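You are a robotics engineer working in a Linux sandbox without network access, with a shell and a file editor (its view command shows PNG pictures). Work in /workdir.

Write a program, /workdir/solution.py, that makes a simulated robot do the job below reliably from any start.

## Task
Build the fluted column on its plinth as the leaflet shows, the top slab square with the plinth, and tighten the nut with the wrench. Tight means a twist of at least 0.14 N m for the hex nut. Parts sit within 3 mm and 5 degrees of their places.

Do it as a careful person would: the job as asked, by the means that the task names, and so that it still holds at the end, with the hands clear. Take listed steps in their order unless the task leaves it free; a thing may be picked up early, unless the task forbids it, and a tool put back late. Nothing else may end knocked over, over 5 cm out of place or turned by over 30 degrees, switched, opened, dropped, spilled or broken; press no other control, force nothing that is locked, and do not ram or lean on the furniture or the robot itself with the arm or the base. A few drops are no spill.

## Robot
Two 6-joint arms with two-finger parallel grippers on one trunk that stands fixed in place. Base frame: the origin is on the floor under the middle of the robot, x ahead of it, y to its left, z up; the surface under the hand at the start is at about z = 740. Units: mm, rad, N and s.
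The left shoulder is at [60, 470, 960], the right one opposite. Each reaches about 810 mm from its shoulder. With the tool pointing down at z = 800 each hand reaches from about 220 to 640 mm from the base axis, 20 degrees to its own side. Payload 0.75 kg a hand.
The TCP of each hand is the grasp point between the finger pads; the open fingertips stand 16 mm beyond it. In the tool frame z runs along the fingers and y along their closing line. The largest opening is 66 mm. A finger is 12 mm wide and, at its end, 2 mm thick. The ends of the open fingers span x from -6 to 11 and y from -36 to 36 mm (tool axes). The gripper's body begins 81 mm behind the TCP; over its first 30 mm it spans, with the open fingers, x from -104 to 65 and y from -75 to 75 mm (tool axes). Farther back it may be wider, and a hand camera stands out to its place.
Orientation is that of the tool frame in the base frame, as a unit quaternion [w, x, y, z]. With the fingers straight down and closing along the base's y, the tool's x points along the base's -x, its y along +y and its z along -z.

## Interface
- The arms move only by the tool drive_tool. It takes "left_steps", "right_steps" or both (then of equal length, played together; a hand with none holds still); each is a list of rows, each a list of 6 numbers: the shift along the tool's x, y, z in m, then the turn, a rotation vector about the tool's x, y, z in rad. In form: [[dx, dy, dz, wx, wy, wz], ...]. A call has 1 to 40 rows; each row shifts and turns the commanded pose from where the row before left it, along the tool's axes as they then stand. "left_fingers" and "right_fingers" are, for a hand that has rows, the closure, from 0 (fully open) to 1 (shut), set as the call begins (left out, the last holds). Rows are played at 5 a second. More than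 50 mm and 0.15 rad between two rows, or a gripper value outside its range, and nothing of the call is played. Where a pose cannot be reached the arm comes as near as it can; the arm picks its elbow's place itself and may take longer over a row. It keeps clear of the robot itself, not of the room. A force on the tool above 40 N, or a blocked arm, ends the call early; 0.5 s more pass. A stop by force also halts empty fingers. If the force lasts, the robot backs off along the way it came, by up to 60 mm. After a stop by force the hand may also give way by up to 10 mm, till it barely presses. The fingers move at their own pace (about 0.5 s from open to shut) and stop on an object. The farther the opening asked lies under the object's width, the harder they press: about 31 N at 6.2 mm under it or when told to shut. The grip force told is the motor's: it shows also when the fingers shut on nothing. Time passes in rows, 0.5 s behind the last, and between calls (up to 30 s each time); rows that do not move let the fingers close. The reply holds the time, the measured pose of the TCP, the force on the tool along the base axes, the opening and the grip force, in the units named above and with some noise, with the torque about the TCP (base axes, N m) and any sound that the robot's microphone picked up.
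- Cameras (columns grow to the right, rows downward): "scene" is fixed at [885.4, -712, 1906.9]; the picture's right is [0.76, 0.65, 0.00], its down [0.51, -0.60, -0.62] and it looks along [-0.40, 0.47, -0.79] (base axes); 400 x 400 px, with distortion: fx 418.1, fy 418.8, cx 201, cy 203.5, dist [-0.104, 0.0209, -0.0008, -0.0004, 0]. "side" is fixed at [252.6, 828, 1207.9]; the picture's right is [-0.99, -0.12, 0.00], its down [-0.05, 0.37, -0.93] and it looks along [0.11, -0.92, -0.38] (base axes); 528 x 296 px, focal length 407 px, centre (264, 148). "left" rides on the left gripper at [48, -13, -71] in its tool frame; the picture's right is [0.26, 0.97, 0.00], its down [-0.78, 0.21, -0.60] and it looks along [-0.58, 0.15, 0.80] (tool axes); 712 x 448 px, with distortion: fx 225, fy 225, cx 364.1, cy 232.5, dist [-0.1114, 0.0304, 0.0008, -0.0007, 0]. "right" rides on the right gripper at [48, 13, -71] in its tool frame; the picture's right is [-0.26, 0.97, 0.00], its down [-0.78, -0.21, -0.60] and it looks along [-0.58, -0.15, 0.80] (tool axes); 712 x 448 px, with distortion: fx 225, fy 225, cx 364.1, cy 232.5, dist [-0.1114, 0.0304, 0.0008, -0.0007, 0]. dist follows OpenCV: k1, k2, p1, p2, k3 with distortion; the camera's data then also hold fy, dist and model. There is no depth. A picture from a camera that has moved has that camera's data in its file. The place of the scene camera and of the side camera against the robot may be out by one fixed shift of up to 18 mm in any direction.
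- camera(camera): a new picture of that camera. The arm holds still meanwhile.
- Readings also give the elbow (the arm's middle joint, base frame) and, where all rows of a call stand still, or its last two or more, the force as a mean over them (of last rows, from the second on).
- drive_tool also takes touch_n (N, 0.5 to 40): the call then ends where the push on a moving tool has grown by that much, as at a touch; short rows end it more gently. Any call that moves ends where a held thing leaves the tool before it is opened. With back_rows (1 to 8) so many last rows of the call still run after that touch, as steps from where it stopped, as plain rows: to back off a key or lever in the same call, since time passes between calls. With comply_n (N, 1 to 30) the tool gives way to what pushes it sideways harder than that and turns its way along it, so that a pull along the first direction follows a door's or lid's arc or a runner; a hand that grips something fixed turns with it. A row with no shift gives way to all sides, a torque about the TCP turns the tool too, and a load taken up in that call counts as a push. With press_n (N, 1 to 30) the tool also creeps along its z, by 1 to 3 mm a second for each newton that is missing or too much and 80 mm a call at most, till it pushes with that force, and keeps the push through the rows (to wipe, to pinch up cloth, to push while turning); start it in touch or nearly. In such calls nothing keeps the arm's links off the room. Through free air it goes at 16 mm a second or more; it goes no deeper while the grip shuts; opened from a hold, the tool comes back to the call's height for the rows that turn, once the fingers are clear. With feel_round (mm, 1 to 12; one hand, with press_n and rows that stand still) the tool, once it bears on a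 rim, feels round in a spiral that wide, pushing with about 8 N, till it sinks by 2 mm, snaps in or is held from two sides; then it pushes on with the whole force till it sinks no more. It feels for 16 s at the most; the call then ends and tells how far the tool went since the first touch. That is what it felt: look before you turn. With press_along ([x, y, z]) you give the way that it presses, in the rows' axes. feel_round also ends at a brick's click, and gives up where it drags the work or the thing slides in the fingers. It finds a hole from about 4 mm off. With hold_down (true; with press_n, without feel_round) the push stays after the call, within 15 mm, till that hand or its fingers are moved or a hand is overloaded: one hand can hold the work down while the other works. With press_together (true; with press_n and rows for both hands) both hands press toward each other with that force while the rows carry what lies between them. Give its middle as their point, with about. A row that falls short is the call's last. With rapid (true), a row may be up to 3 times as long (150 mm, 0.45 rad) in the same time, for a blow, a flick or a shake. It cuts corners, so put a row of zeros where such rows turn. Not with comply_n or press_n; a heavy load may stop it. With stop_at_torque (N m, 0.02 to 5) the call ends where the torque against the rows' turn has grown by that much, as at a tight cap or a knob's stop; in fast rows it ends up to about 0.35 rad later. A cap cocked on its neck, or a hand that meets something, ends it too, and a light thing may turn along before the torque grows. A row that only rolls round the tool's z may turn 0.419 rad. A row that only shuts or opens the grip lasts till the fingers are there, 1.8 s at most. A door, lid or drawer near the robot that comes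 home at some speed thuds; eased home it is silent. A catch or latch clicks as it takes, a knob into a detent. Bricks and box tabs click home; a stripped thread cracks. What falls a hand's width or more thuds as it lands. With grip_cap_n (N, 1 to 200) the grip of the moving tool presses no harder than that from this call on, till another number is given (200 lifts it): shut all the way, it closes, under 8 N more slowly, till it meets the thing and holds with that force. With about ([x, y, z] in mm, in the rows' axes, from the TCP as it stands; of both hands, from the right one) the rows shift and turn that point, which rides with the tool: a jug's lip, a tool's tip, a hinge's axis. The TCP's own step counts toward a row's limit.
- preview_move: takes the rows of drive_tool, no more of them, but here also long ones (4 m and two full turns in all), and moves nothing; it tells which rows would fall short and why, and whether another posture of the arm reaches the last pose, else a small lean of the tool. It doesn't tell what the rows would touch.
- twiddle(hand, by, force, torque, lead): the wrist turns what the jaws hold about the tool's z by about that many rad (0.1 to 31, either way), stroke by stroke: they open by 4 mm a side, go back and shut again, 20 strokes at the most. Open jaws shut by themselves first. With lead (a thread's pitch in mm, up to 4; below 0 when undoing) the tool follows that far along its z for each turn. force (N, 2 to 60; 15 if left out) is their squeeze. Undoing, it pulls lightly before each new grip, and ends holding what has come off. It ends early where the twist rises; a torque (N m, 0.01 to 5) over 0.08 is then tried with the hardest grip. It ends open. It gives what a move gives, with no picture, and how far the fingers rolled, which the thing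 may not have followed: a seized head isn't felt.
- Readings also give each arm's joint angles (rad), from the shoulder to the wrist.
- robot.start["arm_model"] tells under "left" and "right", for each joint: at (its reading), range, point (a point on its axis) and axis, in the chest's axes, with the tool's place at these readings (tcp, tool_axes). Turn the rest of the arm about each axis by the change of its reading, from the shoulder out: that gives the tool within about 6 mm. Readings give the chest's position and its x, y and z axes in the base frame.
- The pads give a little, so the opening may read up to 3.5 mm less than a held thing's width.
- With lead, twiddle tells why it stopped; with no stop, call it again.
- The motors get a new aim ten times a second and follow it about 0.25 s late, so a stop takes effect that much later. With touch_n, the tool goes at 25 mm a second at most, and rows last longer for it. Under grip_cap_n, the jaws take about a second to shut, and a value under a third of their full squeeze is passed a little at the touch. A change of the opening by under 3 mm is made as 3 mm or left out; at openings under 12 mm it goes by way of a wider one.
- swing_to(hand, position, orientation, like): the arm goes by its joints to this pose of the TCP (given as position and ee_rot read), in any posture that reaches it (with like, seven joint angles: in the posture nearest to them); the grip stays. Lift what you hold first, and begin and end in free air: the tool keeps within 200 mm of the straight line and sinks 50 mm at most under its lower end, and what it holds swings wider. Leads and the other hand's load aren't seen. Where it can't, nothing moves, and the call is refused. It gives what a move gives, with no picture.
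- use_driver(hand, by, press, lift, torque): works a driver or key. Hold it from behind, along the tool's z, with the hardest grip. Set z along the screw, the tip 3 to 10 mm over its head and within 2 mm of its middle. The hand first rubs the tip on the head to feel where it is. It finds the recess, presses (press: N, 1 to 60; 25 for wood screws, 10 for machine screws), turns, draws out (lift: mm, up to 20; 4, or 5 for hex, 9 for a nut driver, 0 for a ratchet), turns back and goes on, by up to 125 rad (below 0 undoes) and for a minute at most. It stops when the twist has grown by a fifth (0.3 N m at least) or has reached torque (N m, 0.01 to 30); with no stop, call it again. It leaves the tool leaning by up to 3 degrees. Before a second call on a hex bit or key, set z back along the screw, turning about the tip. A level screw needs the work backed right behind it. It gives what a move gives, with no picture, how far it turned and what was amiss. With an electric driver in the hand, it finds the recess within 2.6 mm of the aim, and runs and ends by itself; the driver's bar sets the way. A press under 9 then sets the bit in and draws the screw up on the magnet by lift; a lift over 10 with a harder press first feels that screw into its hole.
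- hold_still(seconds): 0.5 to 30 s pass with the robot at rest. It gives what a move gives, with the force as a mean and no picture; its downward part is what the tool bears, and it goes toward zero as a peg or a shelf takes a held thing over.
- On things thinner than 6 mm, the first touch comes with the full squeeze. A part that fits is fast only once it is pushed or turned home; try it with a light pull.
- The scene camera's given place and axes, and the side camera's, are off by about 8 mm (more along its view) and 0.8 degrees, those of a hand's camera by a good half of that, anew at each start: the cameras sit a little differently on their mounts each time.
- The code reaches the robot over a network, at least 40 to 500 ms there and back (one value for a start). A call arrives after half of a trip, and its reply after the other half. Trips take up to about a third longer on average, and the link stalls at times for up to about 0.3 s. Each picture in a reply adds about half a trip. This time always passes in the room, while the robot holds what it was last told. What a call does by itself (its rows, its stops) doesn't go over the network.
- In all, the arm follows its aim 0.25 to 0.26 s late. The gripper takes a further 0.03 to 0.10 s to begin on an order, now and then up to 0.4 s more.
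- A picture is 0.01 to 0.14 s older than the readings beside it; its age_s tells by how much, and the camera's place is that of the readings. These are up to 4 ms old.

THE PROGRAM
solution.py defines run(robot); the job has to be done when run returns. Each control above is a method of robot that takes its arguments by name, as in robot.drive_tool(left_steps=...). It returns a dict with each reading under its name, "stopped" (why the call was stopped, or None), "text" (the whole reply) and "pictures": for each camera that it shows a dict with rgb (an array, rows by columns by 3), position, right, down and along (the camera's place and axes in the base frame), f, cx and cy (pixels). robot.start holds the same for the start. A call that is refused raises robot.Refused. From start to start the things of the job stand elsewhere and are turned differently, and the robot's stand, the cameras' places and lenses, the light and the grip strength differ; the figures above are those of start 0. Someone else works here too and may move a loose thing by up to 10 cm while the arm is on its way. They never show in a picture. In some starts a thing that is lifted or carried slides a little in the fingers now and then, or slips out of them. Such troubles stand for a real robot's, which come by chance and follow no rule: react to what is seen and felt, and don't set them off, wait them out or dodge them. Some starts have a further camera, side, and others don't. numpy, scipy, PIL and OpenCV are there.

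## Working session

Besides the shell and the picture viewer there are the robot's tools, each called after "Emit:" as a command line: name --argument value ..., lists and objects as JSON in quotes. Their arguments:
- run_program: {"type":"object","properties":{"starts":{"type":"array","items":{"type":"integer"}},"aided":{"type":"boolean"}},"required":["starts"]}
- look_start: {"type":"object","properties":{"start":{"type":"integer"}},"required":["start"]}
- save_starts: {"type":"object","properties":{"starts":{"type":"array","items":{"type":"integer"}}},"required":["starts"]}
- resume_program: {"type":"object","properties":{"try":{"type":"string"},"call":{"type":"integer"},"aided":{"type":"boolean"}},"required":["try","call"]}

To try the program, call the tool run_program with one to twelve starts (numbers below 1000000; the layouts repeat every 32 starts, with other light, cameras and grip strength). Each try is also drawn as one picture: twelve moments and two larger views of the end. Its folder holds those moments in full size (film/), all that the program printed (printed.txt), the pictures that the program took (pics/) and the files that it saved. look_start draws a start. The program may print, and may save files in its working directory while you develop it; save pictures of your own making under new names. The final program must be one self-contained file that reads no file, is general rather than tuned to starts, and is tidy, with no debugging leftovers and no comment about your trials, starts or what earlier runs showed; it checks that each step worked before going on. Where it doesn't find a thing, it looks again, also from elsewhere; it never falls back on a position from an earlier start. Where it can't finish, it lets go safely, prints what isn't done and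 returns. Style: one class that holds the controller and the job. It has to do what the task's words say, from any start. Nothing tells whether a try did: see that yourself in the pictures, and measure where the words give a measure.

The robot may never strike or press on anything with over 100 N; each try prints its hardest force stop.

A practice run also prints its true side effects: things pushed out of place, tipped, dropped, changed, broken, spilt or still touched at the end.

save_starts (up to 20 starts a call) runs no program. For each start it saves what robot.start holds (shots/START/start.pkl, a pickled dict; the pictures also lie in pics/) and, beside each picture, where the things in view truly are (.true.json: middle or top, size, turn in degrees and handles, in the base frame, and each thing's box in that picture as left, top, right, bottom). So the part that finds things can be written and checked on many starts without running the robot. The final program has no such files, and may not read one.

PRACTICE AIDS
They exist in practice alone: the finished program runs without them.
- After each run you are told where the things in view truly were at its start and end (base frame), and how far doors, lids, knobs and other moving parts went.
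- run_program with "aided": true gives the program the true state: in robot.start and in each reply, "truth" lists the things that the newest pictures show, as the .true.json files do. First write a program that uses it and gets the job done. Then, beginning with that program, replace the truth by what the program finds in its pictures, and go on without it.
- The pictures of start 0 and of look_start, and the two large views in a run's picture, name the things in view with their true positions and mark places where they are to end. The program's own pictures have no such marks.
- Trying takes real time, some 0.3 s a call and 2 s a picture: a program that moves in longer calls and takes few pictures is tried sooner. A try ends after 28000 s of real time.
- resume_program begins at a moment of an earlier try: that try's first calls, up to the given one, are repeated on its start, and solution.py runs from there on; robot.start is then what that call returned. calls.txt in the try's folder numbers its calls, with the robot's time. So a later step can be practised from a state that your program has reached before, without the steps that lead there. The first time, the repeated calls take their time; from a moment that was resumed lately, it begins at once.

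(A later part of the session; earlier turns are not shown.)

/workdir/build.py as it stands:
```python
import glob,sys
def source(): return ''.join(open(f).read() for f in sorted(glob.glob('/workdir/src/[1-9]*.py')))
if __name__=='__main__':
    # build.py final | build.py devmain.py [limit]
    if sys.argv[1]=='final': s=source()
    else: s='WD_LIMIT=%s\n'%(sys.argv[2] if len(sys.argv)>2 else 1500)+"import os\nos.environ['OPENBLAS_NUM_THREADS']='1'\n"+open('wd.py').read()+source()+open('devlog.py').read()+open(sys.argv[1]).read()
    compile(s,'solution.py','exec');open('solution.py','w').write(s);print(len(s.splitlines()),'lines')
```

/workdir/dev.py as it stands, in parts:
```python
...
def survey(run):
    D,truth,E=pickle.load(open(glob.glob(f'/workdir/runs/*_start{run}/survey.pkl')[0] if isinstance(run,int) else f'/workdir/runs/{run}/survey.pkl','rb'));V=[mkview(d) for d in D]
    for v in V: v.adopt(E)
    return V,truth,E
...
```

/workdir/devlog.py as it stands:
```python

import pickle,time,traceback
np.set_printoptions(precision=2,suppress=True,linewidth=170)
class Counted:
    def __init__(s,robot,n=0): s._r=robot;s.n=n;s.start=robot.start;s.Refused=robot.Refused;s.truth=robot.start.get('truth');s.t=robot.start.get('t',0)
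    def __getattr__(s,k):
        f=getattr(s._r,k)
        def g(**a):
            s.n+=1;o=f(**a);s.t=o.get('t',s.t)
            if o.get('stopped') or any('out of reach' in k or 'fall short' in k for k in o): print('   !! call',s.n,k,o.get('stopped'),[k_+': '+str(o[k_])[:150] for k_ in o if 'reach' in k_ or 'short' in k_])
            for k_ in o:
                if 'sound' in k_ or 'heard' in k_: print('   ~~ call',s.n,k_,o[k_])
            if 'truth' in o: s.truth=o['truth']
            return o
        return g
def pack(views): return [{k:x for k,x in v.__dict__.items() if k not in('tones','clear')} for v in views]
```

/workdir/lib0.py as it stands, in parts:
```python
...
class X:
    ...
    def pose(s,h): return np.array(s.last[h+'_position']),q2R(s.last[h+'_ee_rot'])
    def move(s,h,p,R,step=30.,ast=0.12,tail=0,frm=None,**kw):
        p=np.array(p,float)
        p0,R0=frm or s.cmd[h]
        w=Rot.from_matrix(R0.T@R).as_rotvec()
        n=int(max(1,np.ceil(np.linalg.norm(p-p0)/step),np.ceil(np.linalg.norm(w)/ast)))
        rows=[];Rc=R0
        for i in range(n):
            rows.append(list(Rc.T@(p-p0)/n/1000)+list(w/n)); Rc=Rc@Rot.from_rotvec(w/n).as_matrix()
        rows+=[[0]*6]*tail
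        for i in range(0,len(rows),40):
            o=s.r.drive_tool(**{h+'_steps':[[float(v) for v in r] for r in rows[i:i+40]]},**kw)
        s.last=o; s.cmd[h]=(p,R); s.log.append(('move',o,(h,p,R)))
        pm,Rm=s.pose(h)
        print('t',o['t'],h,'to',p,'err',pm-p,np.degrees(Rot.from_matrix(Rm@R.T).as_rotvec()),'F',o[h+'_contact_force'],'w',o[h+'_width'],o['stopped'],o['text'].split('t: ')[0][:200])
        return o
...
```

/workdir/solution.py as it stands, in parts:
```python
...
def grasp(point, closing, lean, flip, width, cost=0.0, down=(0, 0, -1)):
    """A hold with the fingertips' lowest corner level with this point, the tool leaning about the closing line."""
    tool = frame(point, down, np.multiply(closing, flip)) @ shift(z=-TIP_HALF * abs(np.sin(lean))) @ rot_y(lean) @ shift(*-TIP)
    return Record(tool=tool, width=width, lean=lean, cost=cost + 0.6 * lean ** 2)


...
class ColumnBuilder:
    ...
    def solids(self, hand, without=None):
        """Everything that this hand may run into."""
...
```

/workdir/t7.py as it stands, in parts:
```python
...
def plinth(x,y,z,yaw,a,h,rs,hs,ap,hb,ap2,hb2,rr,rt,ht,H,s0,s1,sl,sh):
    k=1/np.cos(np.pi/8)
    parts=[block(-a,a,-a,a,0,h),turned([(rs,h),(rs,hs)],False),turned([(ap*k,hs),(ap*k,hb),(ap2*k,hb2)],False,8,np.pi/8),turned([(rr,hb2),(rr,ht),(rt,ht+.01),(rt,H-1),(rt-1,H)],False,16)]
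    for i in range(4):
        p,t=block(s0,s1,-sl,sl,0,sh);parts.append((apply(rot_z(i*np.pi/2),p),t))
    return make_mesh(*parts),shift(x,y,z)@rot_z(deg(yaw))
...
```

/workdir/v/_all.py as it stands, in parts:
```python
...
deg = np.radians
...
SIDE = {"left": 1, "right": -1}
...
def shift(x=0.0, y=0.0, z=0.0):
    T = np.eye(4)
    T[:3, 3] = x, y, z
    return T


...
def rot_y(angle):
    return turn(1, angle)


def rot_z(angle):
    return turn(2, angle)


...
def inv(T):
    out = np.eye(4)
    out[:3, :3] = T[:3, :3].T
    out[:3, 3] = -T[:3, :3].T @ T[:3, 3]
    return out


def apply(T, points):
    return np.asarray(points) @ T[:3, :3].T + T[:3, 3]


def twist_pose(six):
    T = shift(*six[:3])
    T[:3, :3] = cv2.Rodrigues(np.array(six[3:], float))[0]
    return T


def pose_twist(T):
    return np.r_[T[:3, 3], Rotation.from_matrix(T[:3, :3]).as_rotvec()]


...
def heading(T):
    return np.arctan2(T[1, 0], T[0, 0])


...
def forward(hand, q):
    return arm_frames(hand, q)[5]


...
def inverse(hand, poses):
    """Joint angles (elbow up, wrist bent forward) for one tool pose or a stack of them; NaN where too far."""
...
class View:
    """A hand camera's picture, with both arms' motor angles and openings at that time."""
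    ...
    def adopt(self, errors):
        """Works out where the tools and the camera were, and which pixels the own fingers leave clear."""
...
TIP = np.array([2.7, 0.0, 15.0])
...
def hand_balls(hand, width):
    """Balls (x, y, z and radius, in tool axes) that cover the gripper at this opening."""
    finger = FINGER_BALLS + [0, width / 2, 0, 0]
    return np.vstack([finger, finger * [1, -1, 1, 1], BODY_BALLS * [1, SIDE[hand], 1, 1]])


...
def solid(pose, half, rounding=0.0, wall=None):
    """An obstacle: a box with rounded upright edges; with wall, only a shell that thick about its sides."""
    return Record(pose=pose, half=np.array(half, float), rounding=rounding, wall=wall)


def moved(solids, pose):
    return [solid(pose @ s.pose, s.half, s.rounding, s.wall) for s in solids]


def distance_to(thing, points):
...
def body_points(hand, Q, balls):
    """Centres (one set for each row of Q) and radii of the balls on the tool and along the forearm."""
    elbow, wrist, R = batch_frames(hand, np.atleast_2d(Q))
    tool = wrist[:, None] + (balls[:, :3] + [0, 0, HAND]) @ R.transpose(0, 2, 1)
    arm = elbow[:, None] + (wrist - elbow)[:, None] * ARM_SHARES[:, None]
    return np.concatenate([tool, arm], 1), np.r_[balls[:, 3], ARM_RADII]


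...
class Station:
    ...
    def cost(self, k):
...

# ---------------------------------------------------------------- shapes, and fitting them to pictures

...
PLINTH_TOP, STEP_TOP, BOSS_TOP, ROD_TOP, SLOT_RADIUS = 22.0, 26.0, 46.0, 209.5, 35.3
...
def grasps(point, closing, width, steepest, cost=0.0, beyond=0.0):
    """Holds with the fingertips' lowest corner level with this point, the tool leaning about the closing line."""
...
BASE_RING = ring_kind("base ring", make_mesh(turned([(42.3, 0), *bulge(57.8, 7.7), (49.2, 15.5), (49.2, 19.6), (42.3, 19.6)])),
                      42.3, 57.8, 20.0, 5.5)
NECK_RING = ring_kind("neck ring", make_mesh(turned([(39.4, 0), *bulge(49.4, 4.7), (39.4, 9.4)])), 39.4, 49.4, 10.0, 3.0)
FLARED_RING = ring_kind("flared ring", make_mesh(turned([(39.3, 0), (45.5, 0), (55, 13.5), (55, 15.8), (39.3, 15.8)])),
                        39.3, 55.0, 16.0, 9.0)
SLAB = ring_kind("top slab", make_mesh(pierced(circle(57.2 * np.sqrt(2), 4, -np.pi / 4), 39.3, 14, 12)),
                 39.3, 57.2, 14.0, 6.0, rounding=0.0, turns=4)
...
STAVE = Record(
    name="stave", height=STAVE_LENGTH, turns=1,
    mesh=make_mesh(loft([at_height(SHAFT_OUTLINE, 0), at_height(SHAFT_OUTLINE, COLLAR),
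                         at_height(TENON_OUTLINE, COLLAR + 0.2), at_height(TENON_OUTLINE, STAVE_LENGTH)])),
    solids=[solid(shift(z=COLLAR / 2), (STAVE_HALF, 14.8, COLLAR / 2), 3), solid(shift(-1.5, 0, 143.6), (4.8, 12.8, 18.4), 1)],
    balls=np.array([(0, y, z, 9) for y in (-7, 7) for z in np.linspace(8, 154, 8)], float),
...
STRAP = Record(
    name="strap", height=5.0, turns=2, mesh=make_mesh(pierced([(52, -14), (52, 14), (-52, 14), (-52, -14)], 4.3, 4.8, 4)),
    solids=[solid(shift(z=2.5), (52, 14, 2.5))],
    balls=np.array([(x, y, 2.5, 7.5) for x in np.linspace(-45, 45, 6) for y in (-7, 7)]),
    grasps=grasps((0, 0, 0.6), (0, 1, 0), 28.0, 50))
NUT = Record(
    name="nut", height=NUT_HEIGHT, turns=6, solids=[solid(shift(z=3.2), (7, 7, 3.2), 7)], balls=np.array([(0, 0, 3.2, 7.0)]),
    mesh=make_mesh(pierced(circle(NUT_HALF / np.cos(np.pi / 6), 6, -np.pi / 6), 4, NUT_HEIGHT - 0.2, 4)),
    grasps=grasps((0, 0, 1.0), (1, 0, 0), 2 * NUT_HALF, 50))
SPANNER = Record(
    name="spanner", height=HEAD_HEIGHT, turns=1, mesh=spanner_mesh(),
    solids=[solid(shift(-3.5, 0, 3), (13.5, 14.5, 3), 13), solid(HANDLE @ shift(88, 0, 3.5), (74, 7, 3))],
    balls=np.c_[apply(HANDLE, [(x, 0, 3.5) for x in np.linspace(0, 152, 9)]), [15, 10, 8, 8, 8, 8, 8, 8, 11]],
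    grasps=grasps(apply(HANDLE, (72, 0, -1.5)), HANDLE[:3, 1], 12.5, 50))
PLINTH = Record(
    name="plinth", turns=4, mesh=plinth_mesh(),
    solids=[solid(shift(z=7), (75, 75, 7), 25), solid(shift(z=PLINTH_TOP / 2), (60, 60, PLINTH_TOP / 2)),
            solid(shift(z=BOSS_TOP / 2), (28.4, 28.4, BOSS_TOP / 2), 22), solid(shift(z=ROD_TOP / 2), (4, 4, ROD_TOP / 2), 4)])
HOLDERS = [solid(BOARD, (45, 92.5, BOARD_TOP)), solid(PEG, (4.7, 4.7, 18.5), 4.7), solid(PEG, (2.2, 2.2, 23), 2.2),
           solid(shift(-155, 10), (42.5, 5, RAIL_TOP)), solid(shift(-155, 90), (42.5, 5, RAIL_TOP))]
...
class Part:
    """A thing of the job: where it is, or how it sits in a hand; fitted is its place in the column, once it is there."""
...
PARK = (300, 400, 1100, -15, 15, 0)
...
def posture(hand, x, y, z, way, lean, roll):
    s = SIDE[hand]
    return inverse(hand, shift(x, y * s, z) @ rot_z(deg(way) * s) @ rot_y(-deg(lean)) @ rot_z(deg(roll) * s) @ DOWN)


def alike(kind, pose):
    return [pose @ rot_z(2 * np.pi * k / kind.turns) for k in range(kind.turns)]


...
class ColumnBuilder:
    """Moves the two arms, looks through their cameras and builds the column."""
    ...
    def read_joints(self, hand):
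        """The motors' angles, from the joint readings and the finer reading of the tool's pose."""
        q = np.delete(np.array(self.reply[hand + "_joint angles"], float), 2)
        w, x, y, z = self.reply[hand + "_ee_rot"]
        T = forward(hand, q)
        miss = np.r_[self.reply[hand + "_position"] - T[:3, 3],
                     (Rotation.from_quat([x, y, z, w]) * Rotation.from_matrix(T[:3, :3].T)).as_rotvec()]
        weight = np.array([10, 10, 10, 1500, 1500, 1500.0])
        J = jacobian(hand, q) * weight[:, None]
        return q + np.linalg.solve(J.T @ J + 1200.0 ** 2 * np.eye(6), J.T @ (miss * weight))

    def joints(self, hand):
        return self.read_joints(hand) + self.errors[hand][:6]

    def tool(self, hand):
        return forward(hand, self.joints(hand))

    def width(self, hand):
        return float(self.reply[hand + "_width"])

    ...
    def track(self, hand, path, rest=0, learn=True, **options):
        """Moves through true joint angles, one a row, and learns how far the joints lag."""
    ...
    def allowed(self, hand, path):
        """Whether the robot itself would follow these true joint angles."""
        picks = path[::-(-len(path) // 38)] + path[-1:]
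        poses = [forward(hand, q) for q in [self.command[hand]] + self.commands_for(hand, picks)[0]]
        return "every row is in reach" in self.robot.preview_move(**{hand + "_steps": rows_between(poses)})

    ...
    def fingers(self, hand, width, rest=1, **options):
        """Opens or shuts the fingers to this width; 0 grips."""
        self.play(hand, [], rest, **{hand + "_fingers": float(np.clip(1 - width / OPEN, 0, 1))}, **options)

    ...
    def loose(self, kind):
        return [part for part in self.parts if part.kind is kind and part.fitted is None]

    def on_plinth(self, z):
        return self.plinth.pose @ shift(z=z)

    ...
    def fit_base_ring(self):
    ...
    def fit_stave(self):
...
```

View /workdir/v/a.png

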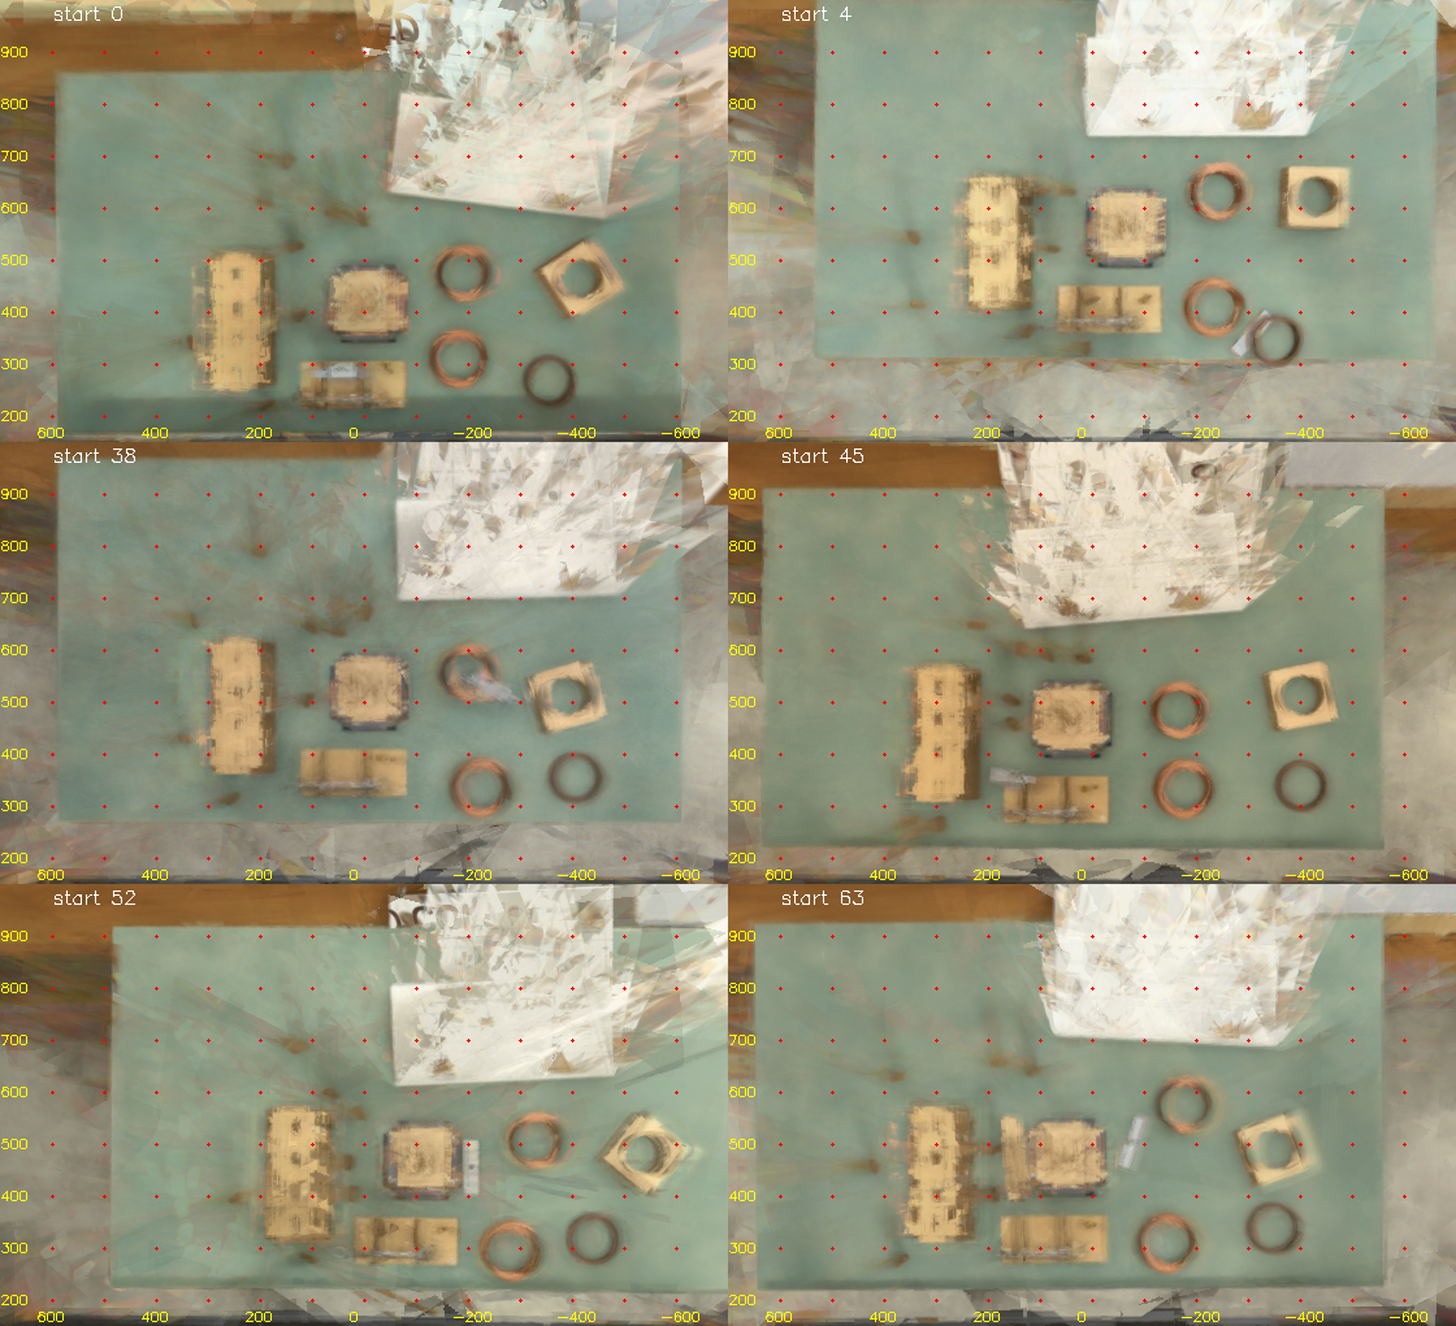

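```bash
cd /workdir && cat >> devlog.py <<'E'

import glob
KIND={'fluted stave':STAVE,'base ring':BASE_RING,'thin neck ring':NECK_RING,'flared ring':FLARED_RING,'square top slab':SLAB,'steel strap':STRAP,'hex nut':NUT,'spanner':SPANNER,'column plinth':PLINTH}
LEAF={0:(607,-260,-7),4:(740,-200,0),38:(700,-275,1),45:(660,-85,5),52:(620,-270,3),63:(700,-140,-3)}
def truth_pose(t):
    k=KIND[t['name']];T=shift(*t['centre'][:2],t['foot_top_z'][0])@rot_z(deg(t['yaw']))
    if k is PLINTH: T=T@rot_z(np.pi/2)
    if k is SPANNER: T=T@shift(76.5,2,1)@rot_z(deg(13.8))
    if k is STAVE and t['tilt']>45: T=shift(*t['centre'])@rot_z(deg(t['yaw']))@rot_y(-np.pi/2)@shift(z=-81)
    return T
def fixtures_for(P,leaf=None):
    x,y,a=leaf or (P[0,3]+200,P[1,3]-220,0)
    return moved(HOLDERS,P)+[solid(shift(P[0,3]-25,P[1,3]+255,755),(135,68,17)),solid(shift(x,y,873)@rot_z(deg(a))@shift(97),(100,213,135))]
def mkview_(d):
    v=View.__new__(View);v.__dict__.update(d);return v
def cached_init(b,robot):
    """calibration and parts from an earlier survey of the same start"""
    me=[t['centre'] for t in robot.start['truth']]
    for n in LEAF:
        D,truth,E=pickle.load(open(glob.glob(f'/workdir/runs/00[89]_start{n}/survey.pkl')[0],'rb'))
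        if me[0] in [t['centre'] for t in truth] and me[1] in [t['centre'] for t in truth]: break
    else: raise RuntimeError('no survey')
    V=[mkview_(d) for d in D]
    for v in V: v.adopt(E)
    for hand in SIDE:
        q, rise = b.joints(hand), np.clip(1090 - b.tool(hand)[2, 3], 10, 150) / 520
        b.track(hand, list(np.linspace(q, q + np.array([0, -1.4, 0.9, 0, 0.2, 0]) * rise, 8)[1:]), learn=False)
    b.errors=E
    for t in sorted(truth,key=lambda t:t['name']!='column plinth'):
        k=KIND[t['name']];T=truth_pose(t)
        if k is PLINTH: G=np.eye(4)
        if k is not PLINTH: T=G@T;T[2,3]-=0.7
        f=fit_pose(k.mesh,T,V,[4,4,1.5 if k is PLINTH else .5,.001,.001,.1],(6,3,2) if k is PLINTH else (3,2))
        p=Part(k,f.pose);b.parts.append(p)
        if k is PLINTH: G=f.pose@inv(T);b.plinth=p;p.fitted=p.pose;print('plinth',f.pose[:3,3],np.degrees(heading(f.pose)))
    b.G=G;b.fixtures=fixtures_for(b.plinth.pose,LEAF[n]);b.start_no=n
KINDS={k.name:k for k in KIND.values()}
class _P(pickle.Pickler):
    def persistent_id(s,o): return o.name if isinstance(o,Record) and any(o is k for k in KINDS.values()) else None
class _U(pickle.Unpickler):
    def persistent_load(s,n): return KINDS[n]
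    def find_class(s,m,n): return globals()[n] if n in('Part','View') else super().find_class(m,n)
def _mk(cls,d):
    o=cls.__new__(cls);o.__dict__.update(d);return o
def save(b,name=None,**extra):
    d={k:v for k,v in b.__dict__.items() if k not in('robot','reply','parts','held','plinth','views')}
    d['_parts']=[dict(p.__dict__) for p in b.parts];d['_held']={h:b.parts.index(p) if p else None for h,p in b.held.items()}
    d['_reply']={k:v for k,v in b.reply.items() if k!='pictures'};d['_n']=b.robot.n;d['_extra']=extra
    _P(open(name or 'ck_%d.pkl'%b.robot.n,'wb')).dump(d)
def load(robot,path):
    d=_U(open(path,'rb')).load();r=Counted(robot,d.pop('_n')) if robot else None;b=ColumnBuilder.__new__(ColumnBuilder);b.robot=r
    b.parts=[_mk(Part,p) for p in d.pop('_parts')];b.held={h:None if i is None else b.parts[i] for h,i in d.pop('_held').items()}
    b.plinth=[p for p in b.parts if p.kind is PLINTH][0];b.reply=d.pop('_reply');b.extra=d.pop('_extra');b.__dict__.update(d);return b
def six(T): return pose_twist(T)*[1,1,1,57.3,57.3,57.3]
def spy(name,after=None,before=None):
    f=getattr(ColumnBuilder,name)
    def g(b,*a,**k):
        pre=before(b,*a,**k) if before else None
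        o=f(b,*a,**k)
        if after:
            m=after(b,o,pre,*a,**k)
            if m is not None: print('%4d %5.0fs %-7s'%(b.robot.n,b.robot.t,name),m,flush=True)
        return o
    setattr(ColumnBuilder,name,g)
SHOTS=[]
def _shot(b,o,pre,*a,**k):
    SHOTS.append(dict(n=b.robot.n,view={k:x for k,x in o.__dict__.items() if k not in('tones','clear','rgb')},errors=b.errors,truth=b.robot.truth,
                      parts=[(p.kind.name,p.pose,p.in_hand,[h for h in SIDE if b.held[h] is p],p.fitted) for p in b.parts]))
    pickle.dump(SHOTS,open('shots.pkl','wb'))
def true_near(b,part):
    c=apply(inv(b.G)@part.pose,part.kind.mesh.middle);L=[t for t in b.robot.truth or [] if KIND.get(t['name']) is part.kind]
    if not L: return ''
    t=min(L,key=lambda t:np.linalg.norm(t['centre']-c));return 'TRUE c%s yaw %s tilt %s'%(np.array(t['centre'])-c,t['yaw'],t['tilt'])
def spies():
    spy('picture',_shot)
    spy('take',lambda b,o,pre,p,c:'%s %s w%.1f lean %.0f cost %.1f width %.1f at %s'%(p.kind.name,c.hand,c.grasp.width,np.degrees(c.grasp.lean),c.cost,b.width(c.hand),p.pose[:3,3]))
    spy('check',lambda b,o,pre,p,*a,**k:'%s score %.2f n%d moved %s %s'%(p.kind.name,o.score,o.count,six(inv(pre)@o.pose),true_near(b,p)),lambda b,p,*a,**k:p.pose)
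    spy('gauge',lambda b,o,pre,h,*a,**k:'score %.2f n%d doubt %s moved %s'%(o.score,o.count,o.doubt[:3],six(inv(pre)@o.pose)),lambda b,h,*a,**k:b.held[h].in_hand)
    spy('guide',lambda b,o,pre,h,P,*a,**k:'to z%.1f calls %d miss %s F%s'%(P[2,3]-b.plinth.pose[2,3],b.robot.n-pre,six(inv(P)@b.tool(h)@b.held[h].in_hand),b.reply[h+'_contact_force']),lambda b,*a,**k:b.robot.n)
E
cat > mock.py <<'E'
from dev import *
exec(open('devlog.py').read())
class Mock:
    class Refused(Exception): pass
    def __init__(s,truth):
        s.T={h:forward(h,posture(h,*PARK)) for h in SIDE};s.w={h:66. for h in SIDE};s.t=0;s.next_width=10;s.start=s.reply();s.start['truth']=truth;s.pics=0
    def reply(s):
        o={'t':s.t,'stopped':None}
        for h in SIDE:
            q=inverse(h,s.T[h]);assert not np.isnan(q).any(),'unreachable'
            o[h+'_joint angles']=np.insert(q,2,0).tolist();o[h+'_position']=s.T[h][:3,3].copy();o[h+'_ee_rot']=np.roll(Rotation.from_matrix(s.T[h][:3,:3]).as_quat(),1);o[h+'_width']=s.w[h];o[h+'_contact_force']=[0,0,0];o[h+'_wrist_torque']=[0,0,0];o[h+'_finger_force']=0
        return o
    def drive_tool(s,**a):
        for h in SIDE:
            rows=a.get(h+'_steps',[]);assert len(rows)<=40
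            for r in rows:
                assert np.linalg.norm(r[:3])<=.05 and np.linalg.norm(r[3:])<=.15,r
                s.T[h]=s.T[h]@twist_pose(np.array(r)*[1e3,1e3,1e3,1,1,1]);s.t+=.2
            if h+'_fingers' in a: s.w[h]=max(66*(1-a[h+'_fingers']),s.next_width)
        s.t+=.8;return s.reply()
    def preview_move(s,**a): s.t+=.3;return {'every row is in reach':1,'t':s.t}
    def swing_to(s,hand,position,orientation,like):
        s.T[hand]=forward(hand,np.delete(like,2));s.t+=1;return s.reply()
    def hold_still(s,seconds): s.t+=seconds;return s.reply()
    def camera(s,camera):
        s.t+=.3;s.pics+=1;return {'t':s.t,'pictures':{camera:dict(rgb=np.zeros((448,712,3),np.uint8),f=225,cx=364,cy=232,dist=[-.11,.03,0,0,0])}}
def layout(n):
    L={}
    for f in glob.glob(f'shots/{n}/pics/*.true.json'):
        for t in json.load(open(f))['things']: L[t['name'],tuple(t['centre'])]=t
    return list(L.values())
def mock_builder(n):
    m=Mock(layout(n));b=ColumnBuilder(Counted(m));b.G=np.eye(4);b.rest_error=lambda h,q,r:np.zeros(6)
    for t in m.start['truth']:
        if t['name'] not in KIND: continue
        p=Part(KIND[t['name']],truth_pose(t));b.parts.append(p)
        if p.kind is PLINTH: b.plinth=p;p.fitted=p.pose
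    b.fixtures=fixtures_for(b.plinth.pose,LEAF.get(n) or LEAF.get(n+32))
    tk=b.take
    def take(p,c): m.next_width=c.grasp.width;b.log.append('%s%s%+.0f(%.1f)'%(c.hand[0],'' if p.kind is not STAVE else 'B' if c.grasp.width>20 else 'A',np.degrees(c.grasp.lean),c.cost));tk(p,c)
    b.take=take;b.log=[];return b,m
_fit=fit_pose
def fit_pose(mesh,pose,views,*a,**k): return Record(pose=pose,score=.7,count=100,doubt=np.full(6,.1))
E
cat > t17.py <<'E'
exec(open('mock.py').read())
import dev;dev.fit_pose=fit_pose
for n in map(int,sys.argv[1:]):
    b,m=mock_builder(n);t0=time.process_time()
    try:
        b.fit_base_ring()
        for k in range(len(b.loose(STAVE))): b.fit_stave()
    except Trouble as e: b.log.append(str(e))
    print(n,b.plinth.pose[:2,3],' '.join(b.log),'calls',b.robot.n,'t %.0f cpu %.0f'%(m.t,time.process_time()-t0),flush=True)
E
timeout 500 python3 t17.py 0 4 6 13 20
```

```text
0 [415. -10.] r+30(7.2) lA-30(2.1) lA-30(2.1) lA-20(2.2) lA-40(2.7) lA-20(2.8) rA-40(3.7) lA-60(8.2) no way to carry a stave calls 138 t 243 cpu 2
4 [565. -60.] r+30(7.2) rA-40(2.2) lA-50(2.5) rA-40(2.5) lA-50(4.2) lA-60(5.0) rA-50(6.6) lB-40(7.1) no way to carry a stave calls 141 t 257 cpu 2
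6 [515. -10.] r+30(7.2) lA-40(2.1) lA-40(2.2) lA-30(2.5) lA+30(2.8) lB-40(7.3) no way to carry a stave calls 101 t 175 cpu 1
13 [465.  40.] r+30(7.3) lA-30(2.1) lA+20(2.1) lA-20(2.3) lA+10(2.3) rA-60(3.2) lA-40(3.5) lB-30(5.9) no way to carry a stave calls 138 t 245 cpu 2
20 [ 465. -110.] no way to carry the base ring calls 0 t 0 cpu 0
```

```bash
cd /workdir && cat > t18.py <<'E'
exec(open('mock.py').read())
import dev;dev.fit_pose=fit_pose
for n in (0,20):
    b,m=mock_builder(n);part=b.loose(BASE_RING)[0];print(part.pose[:3,3],[p.pose[:2,3] for p in b.loose(STAVE)])
    puts=[station for seat in alike(BASE_RING, b.on_plinth(PLINTH_TOP)) for station in b.puts(part, [seat @ shift(z=z) for z in (205, 30, 110, 7, 0)])]
    takes=b.takes(part)
    print(np.array([np.degrees(g.lean) for g in BASE_RING.grasps]))
    for S in takes,puts:
        for h in SIDE: print(h,np.array([[s.cost(k) if np.isfinite(s.bound[k]) else np.inf for k in range(22)] for s in S if s.hand==h]).min(0,initial=np.inf).round(1))
E
python3 t18.py
```

```text
[ 310. -182.  740.] [array([342., 331.]), array([689., 142.]), array([610., 189.]), array([578.,   0.]), array([394., 120.]), array([589.,  57.]), array([524., 129.]), array([222., 185.])]
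[-50. -50. -40. -40. -30. -30. -20. -20. -10. -10.   0.   0.  10.  10.  20.  20.  30.  30.  40.  40.  50.  50.]
left [inf inf inf 5.  inf 6.1 inf inf inf inf inf inf inf inf inf inf 5.9 inf inf inf inf inf]
right [inf inf 3.7 3.8 1.5 1.6 1.1 1.1 1.  1.  1.  1.  1.  1.1 1.2 1.3 2.  2.1 inf inf inf inf]
left [inf inf inf inf inf inf inf inf inf inf inf inf inf inf inf inf inf 5.8 inf inf inf inf]
right [4.8 5.4 3.9 inf inf inf inf inf inf inf inf inf inf inf inf inf 5.4 4.8 inf 3.3 inf inf]
[ 294. -279.  740.] [array([591.,  68.]), array([334., -36.]), array([400.,  23.]), array([390., 250.]), array([275., 111.]), array([554.,  13.]), array([460.,  34.]), array([682., 131.])]
[-50. -50. -40. -40. -30. -30. -20. -20. -10. -10.   0.   0.  10.  10.  20.  20.  30.  30.  40.  40.  50.  50.]
left [inf inf inf inf inf inf inf inf inf inf inf inf inf inf inf inf inf inf inf inf inf inf]
right [inf inf 3.8 3.8 1.5 1.5 1.1 1.1 1.1 1.1 1.1 1.1 1.1 1.1 1.2 1.2 2.  2.  inf inf inf inf]
left [inf inf inf inf inf inf inf inf inf inf inf inf inf inf inf inf inf inf inf inf inf inf]
right [inf 5.3 inf 4.3 inf inf inf inf inf inf inf inf inf inf inf inf 5.3 5.7 inf inf inf inf]
```

```bash
cd /workdir && cat >> mock.py <<'E'
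def why(s,k):
    balls = hand_balls(s.hand, s.kind.grasps[k].width + 2 * s.play);balls[:, 3] += np.minimum(0.06 * (TIP[2] - balls[:, 2]), 8)
    P,r=body_points(s.hand,s.Q[k],balls);C=np.array([distance_to(x,P)-r for x in s.solids]);i,w,j=np.unravel_index(C.argmin(),C.shape)
    return 'bound %.1f room %.1f step %d ball %s solid %s %s'%(s.bound[k],C.min(),w,balls[j] if j<len(balls) else 'arm%d'%(j-len(balls)),s.solids[i].pose[:3,3].round(),s.solids[i].half)
E
cat > t18.py <<'E'
exec(open('mock.py').read())
import dev;dev.fit_pose=fit_pose
for n in (20,):
    b,m=mock_builder(n);part=b.loose(BASE_RING)[0]
    puts=[station for seat in alike(BASE_RING, b.on_plinth(PLINTH_TOP)) for station in b.puts(part, [seat @ shift(z=z) for z in (205, 30, 110, 7, 0)])]
    takes=b.takes(part)
    for k in (4,6,16,14):
        for s in [s for s in puts if np.isfinite(s.bound[k])][:5]: print(k,s.hand,why(s,k))
    for k in (0,2,18,16):
        for s in [s for s in takes if np.isfinite(s.bound[k])][:2]: print('take',k,s.hand,why(s,k))
E
python3 t18.py
```

```text
4 right bound 0.7 room -0.7 step 4 ball [ 1.69 17.37 -7.    6.22] solid [ 465. -110.  763.] [28.4 28.4 23. ]
4 right bound 2.4 room -16.2 step 7 ball [ 11.   -60.   -93.    28.48] solid [ 717. -265.  869.] [100. 213. 135.]
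4 right bound 0.9 room -13.4 step 6 ball [   0.  -20. -128.   46.] solid [334. -37. 889.] [ 4.8 12.8 18.4]
4 right bound 0.6 room -1.3 step 4 ball [ 1.69 17.37 -7.    6.22] solid [ 465. -110.  763.] [28.4 28.4 23. ]
4 right bound 0.5 room -1.7 step 4 ball [ 1.69 17.37 -7.    6.22] solid [ 465. -110.  763.] [28.4 28.4 23. ]
6 right bound 0.8 room -6.4 step 1 ball [-11.    60.   -93.    28.48] solid [ 465. -110.  845.] [  4.     4.   104.75]
6 right bound 1.9 room -13.7 step 7 ball [ 11.   -60.   -93.    28.48] solid [334. -37. 889.] [ 4.8 12.8 18.4]
6 right bound 0.7 room -6.4 step 4 ball [-11.    60.   -93.    28.48] solid [ 465. -110.  845.] [  4.     4.   104.75]
6 right bound 0.5 room -6.4 step 4 ball [-11.    60.   -93.    28.48] solid [ 465. -110.  845.] [  4.     4.   104.75]
6 right bound 0.5 room -6.4 step 4 ball [-11.    60.   -93.    28.48] solid [ 465. -110.  845.] [  4.     4.   104.75]
16 right bound 1.1 room -23.2 step 4 ball [ -82.     -0.   -118.     41.98] solid [334. -36. 808.] [ 6.3  14.8  62.65]
16 right bound 0.6 room -27.8 step 3 ball [ -82.     -0.   -118.     41.98] solid [334. -36. 808.] [ 6.3  14.8  62.65]
16 right bound 0.8 room -26.8 step 7 ball [-11.   -60.   -93.    28.48] solid [334. -37. 889.] [ 4.8 12.8 18.4]
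16 right bound 1.2 room 0.5 step 4 ball [ 1.69 17.37 -7.    6.22] solid [ 465. -110.  763.] [28.4 28.4 23. ]
16 right bound 0.5 room -0.9 step 4 ball [ 1.69 17.37 -7.    6.22] solid [ 465. -110.  763.] [28.4 28.4 23. ]
14 right bound 2.0 room -20.4 step 7 ball [ -82.     -0.   -118.     41.98] solid [334. -37. 889.] [ 4.8 12.8 18.4]
14 right bound 0.7 room -27.7 step 7 ball [ -82.     -0.   -118.     41.98] solid [334. -37. 889.] [ 4.8 12.8 18.4]
14 right bound 0.6 room -12.1 step 7 ball [-11.   -60.   -93.    28.48] solid [334. -37. 889.] [ 4.8 12.8 18.4]
14 right bound 0.7 room -1.7 step 1 ball [ 11.    60.   -93.    28.48] solid [ 465. -110.  845.] [  4.     4.   104.75]
14 right bound 0.5 room -1.7 step 4 ball [ 11.    60.   -93.    28.48] solid [ 465. -110.  845.] [  4.     4.   104.75]
take 0 right bound 1.6 room -4.5 step 1 ball [ 10.81  24.05 -19.     9.23] solid [ 294. -279.  750.] [57.8 57.8 10. ]
take 0 right bound 0.7 room -4.5 step 1 ball [ 10.81  24.05 -19.     9.23] solid [ 294. -279.  750.] [57.8 57.8 10. ]
take 2 right bound 2.7 room 0.7 step 1 ball [ 10.81  24.05 -19.     9.23] solid [ 294. -279.  750.] [57.8 57.8 10. ]
take 2 right bound 0.7 room 0.7 step 1 ball [ 10.81  24.05 -19.     9.23] solid [ 294. -279.  750.] [57.8 57.8 10. ]
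take 18 right bound 0.5 room -1.8 step 1 ball [ -8.53  24.05 -19.     9.23] solid [ 294. -279.  750.] [57.8 57.8 10. ]
take 18 right bound 0.6 room -1.8 step 1 ball [ -8.53  24.05 -19.     9.23] solid [ 294. -279.  750.] [57.8 57.8 10. ]
take 16 right bound 0.4 room 1.9 step 1 ball [-5.89 20.87 -7.    6.22] solid [ 294. -279.  750.] [57.8 57.8 10. ]
take 16 right bound 0.4 room 1.9 step 1 ball [-5.89 20.87 -7.    6.22] solid [ 294. -279.  750.] [57.8 57.8 10. ]
```

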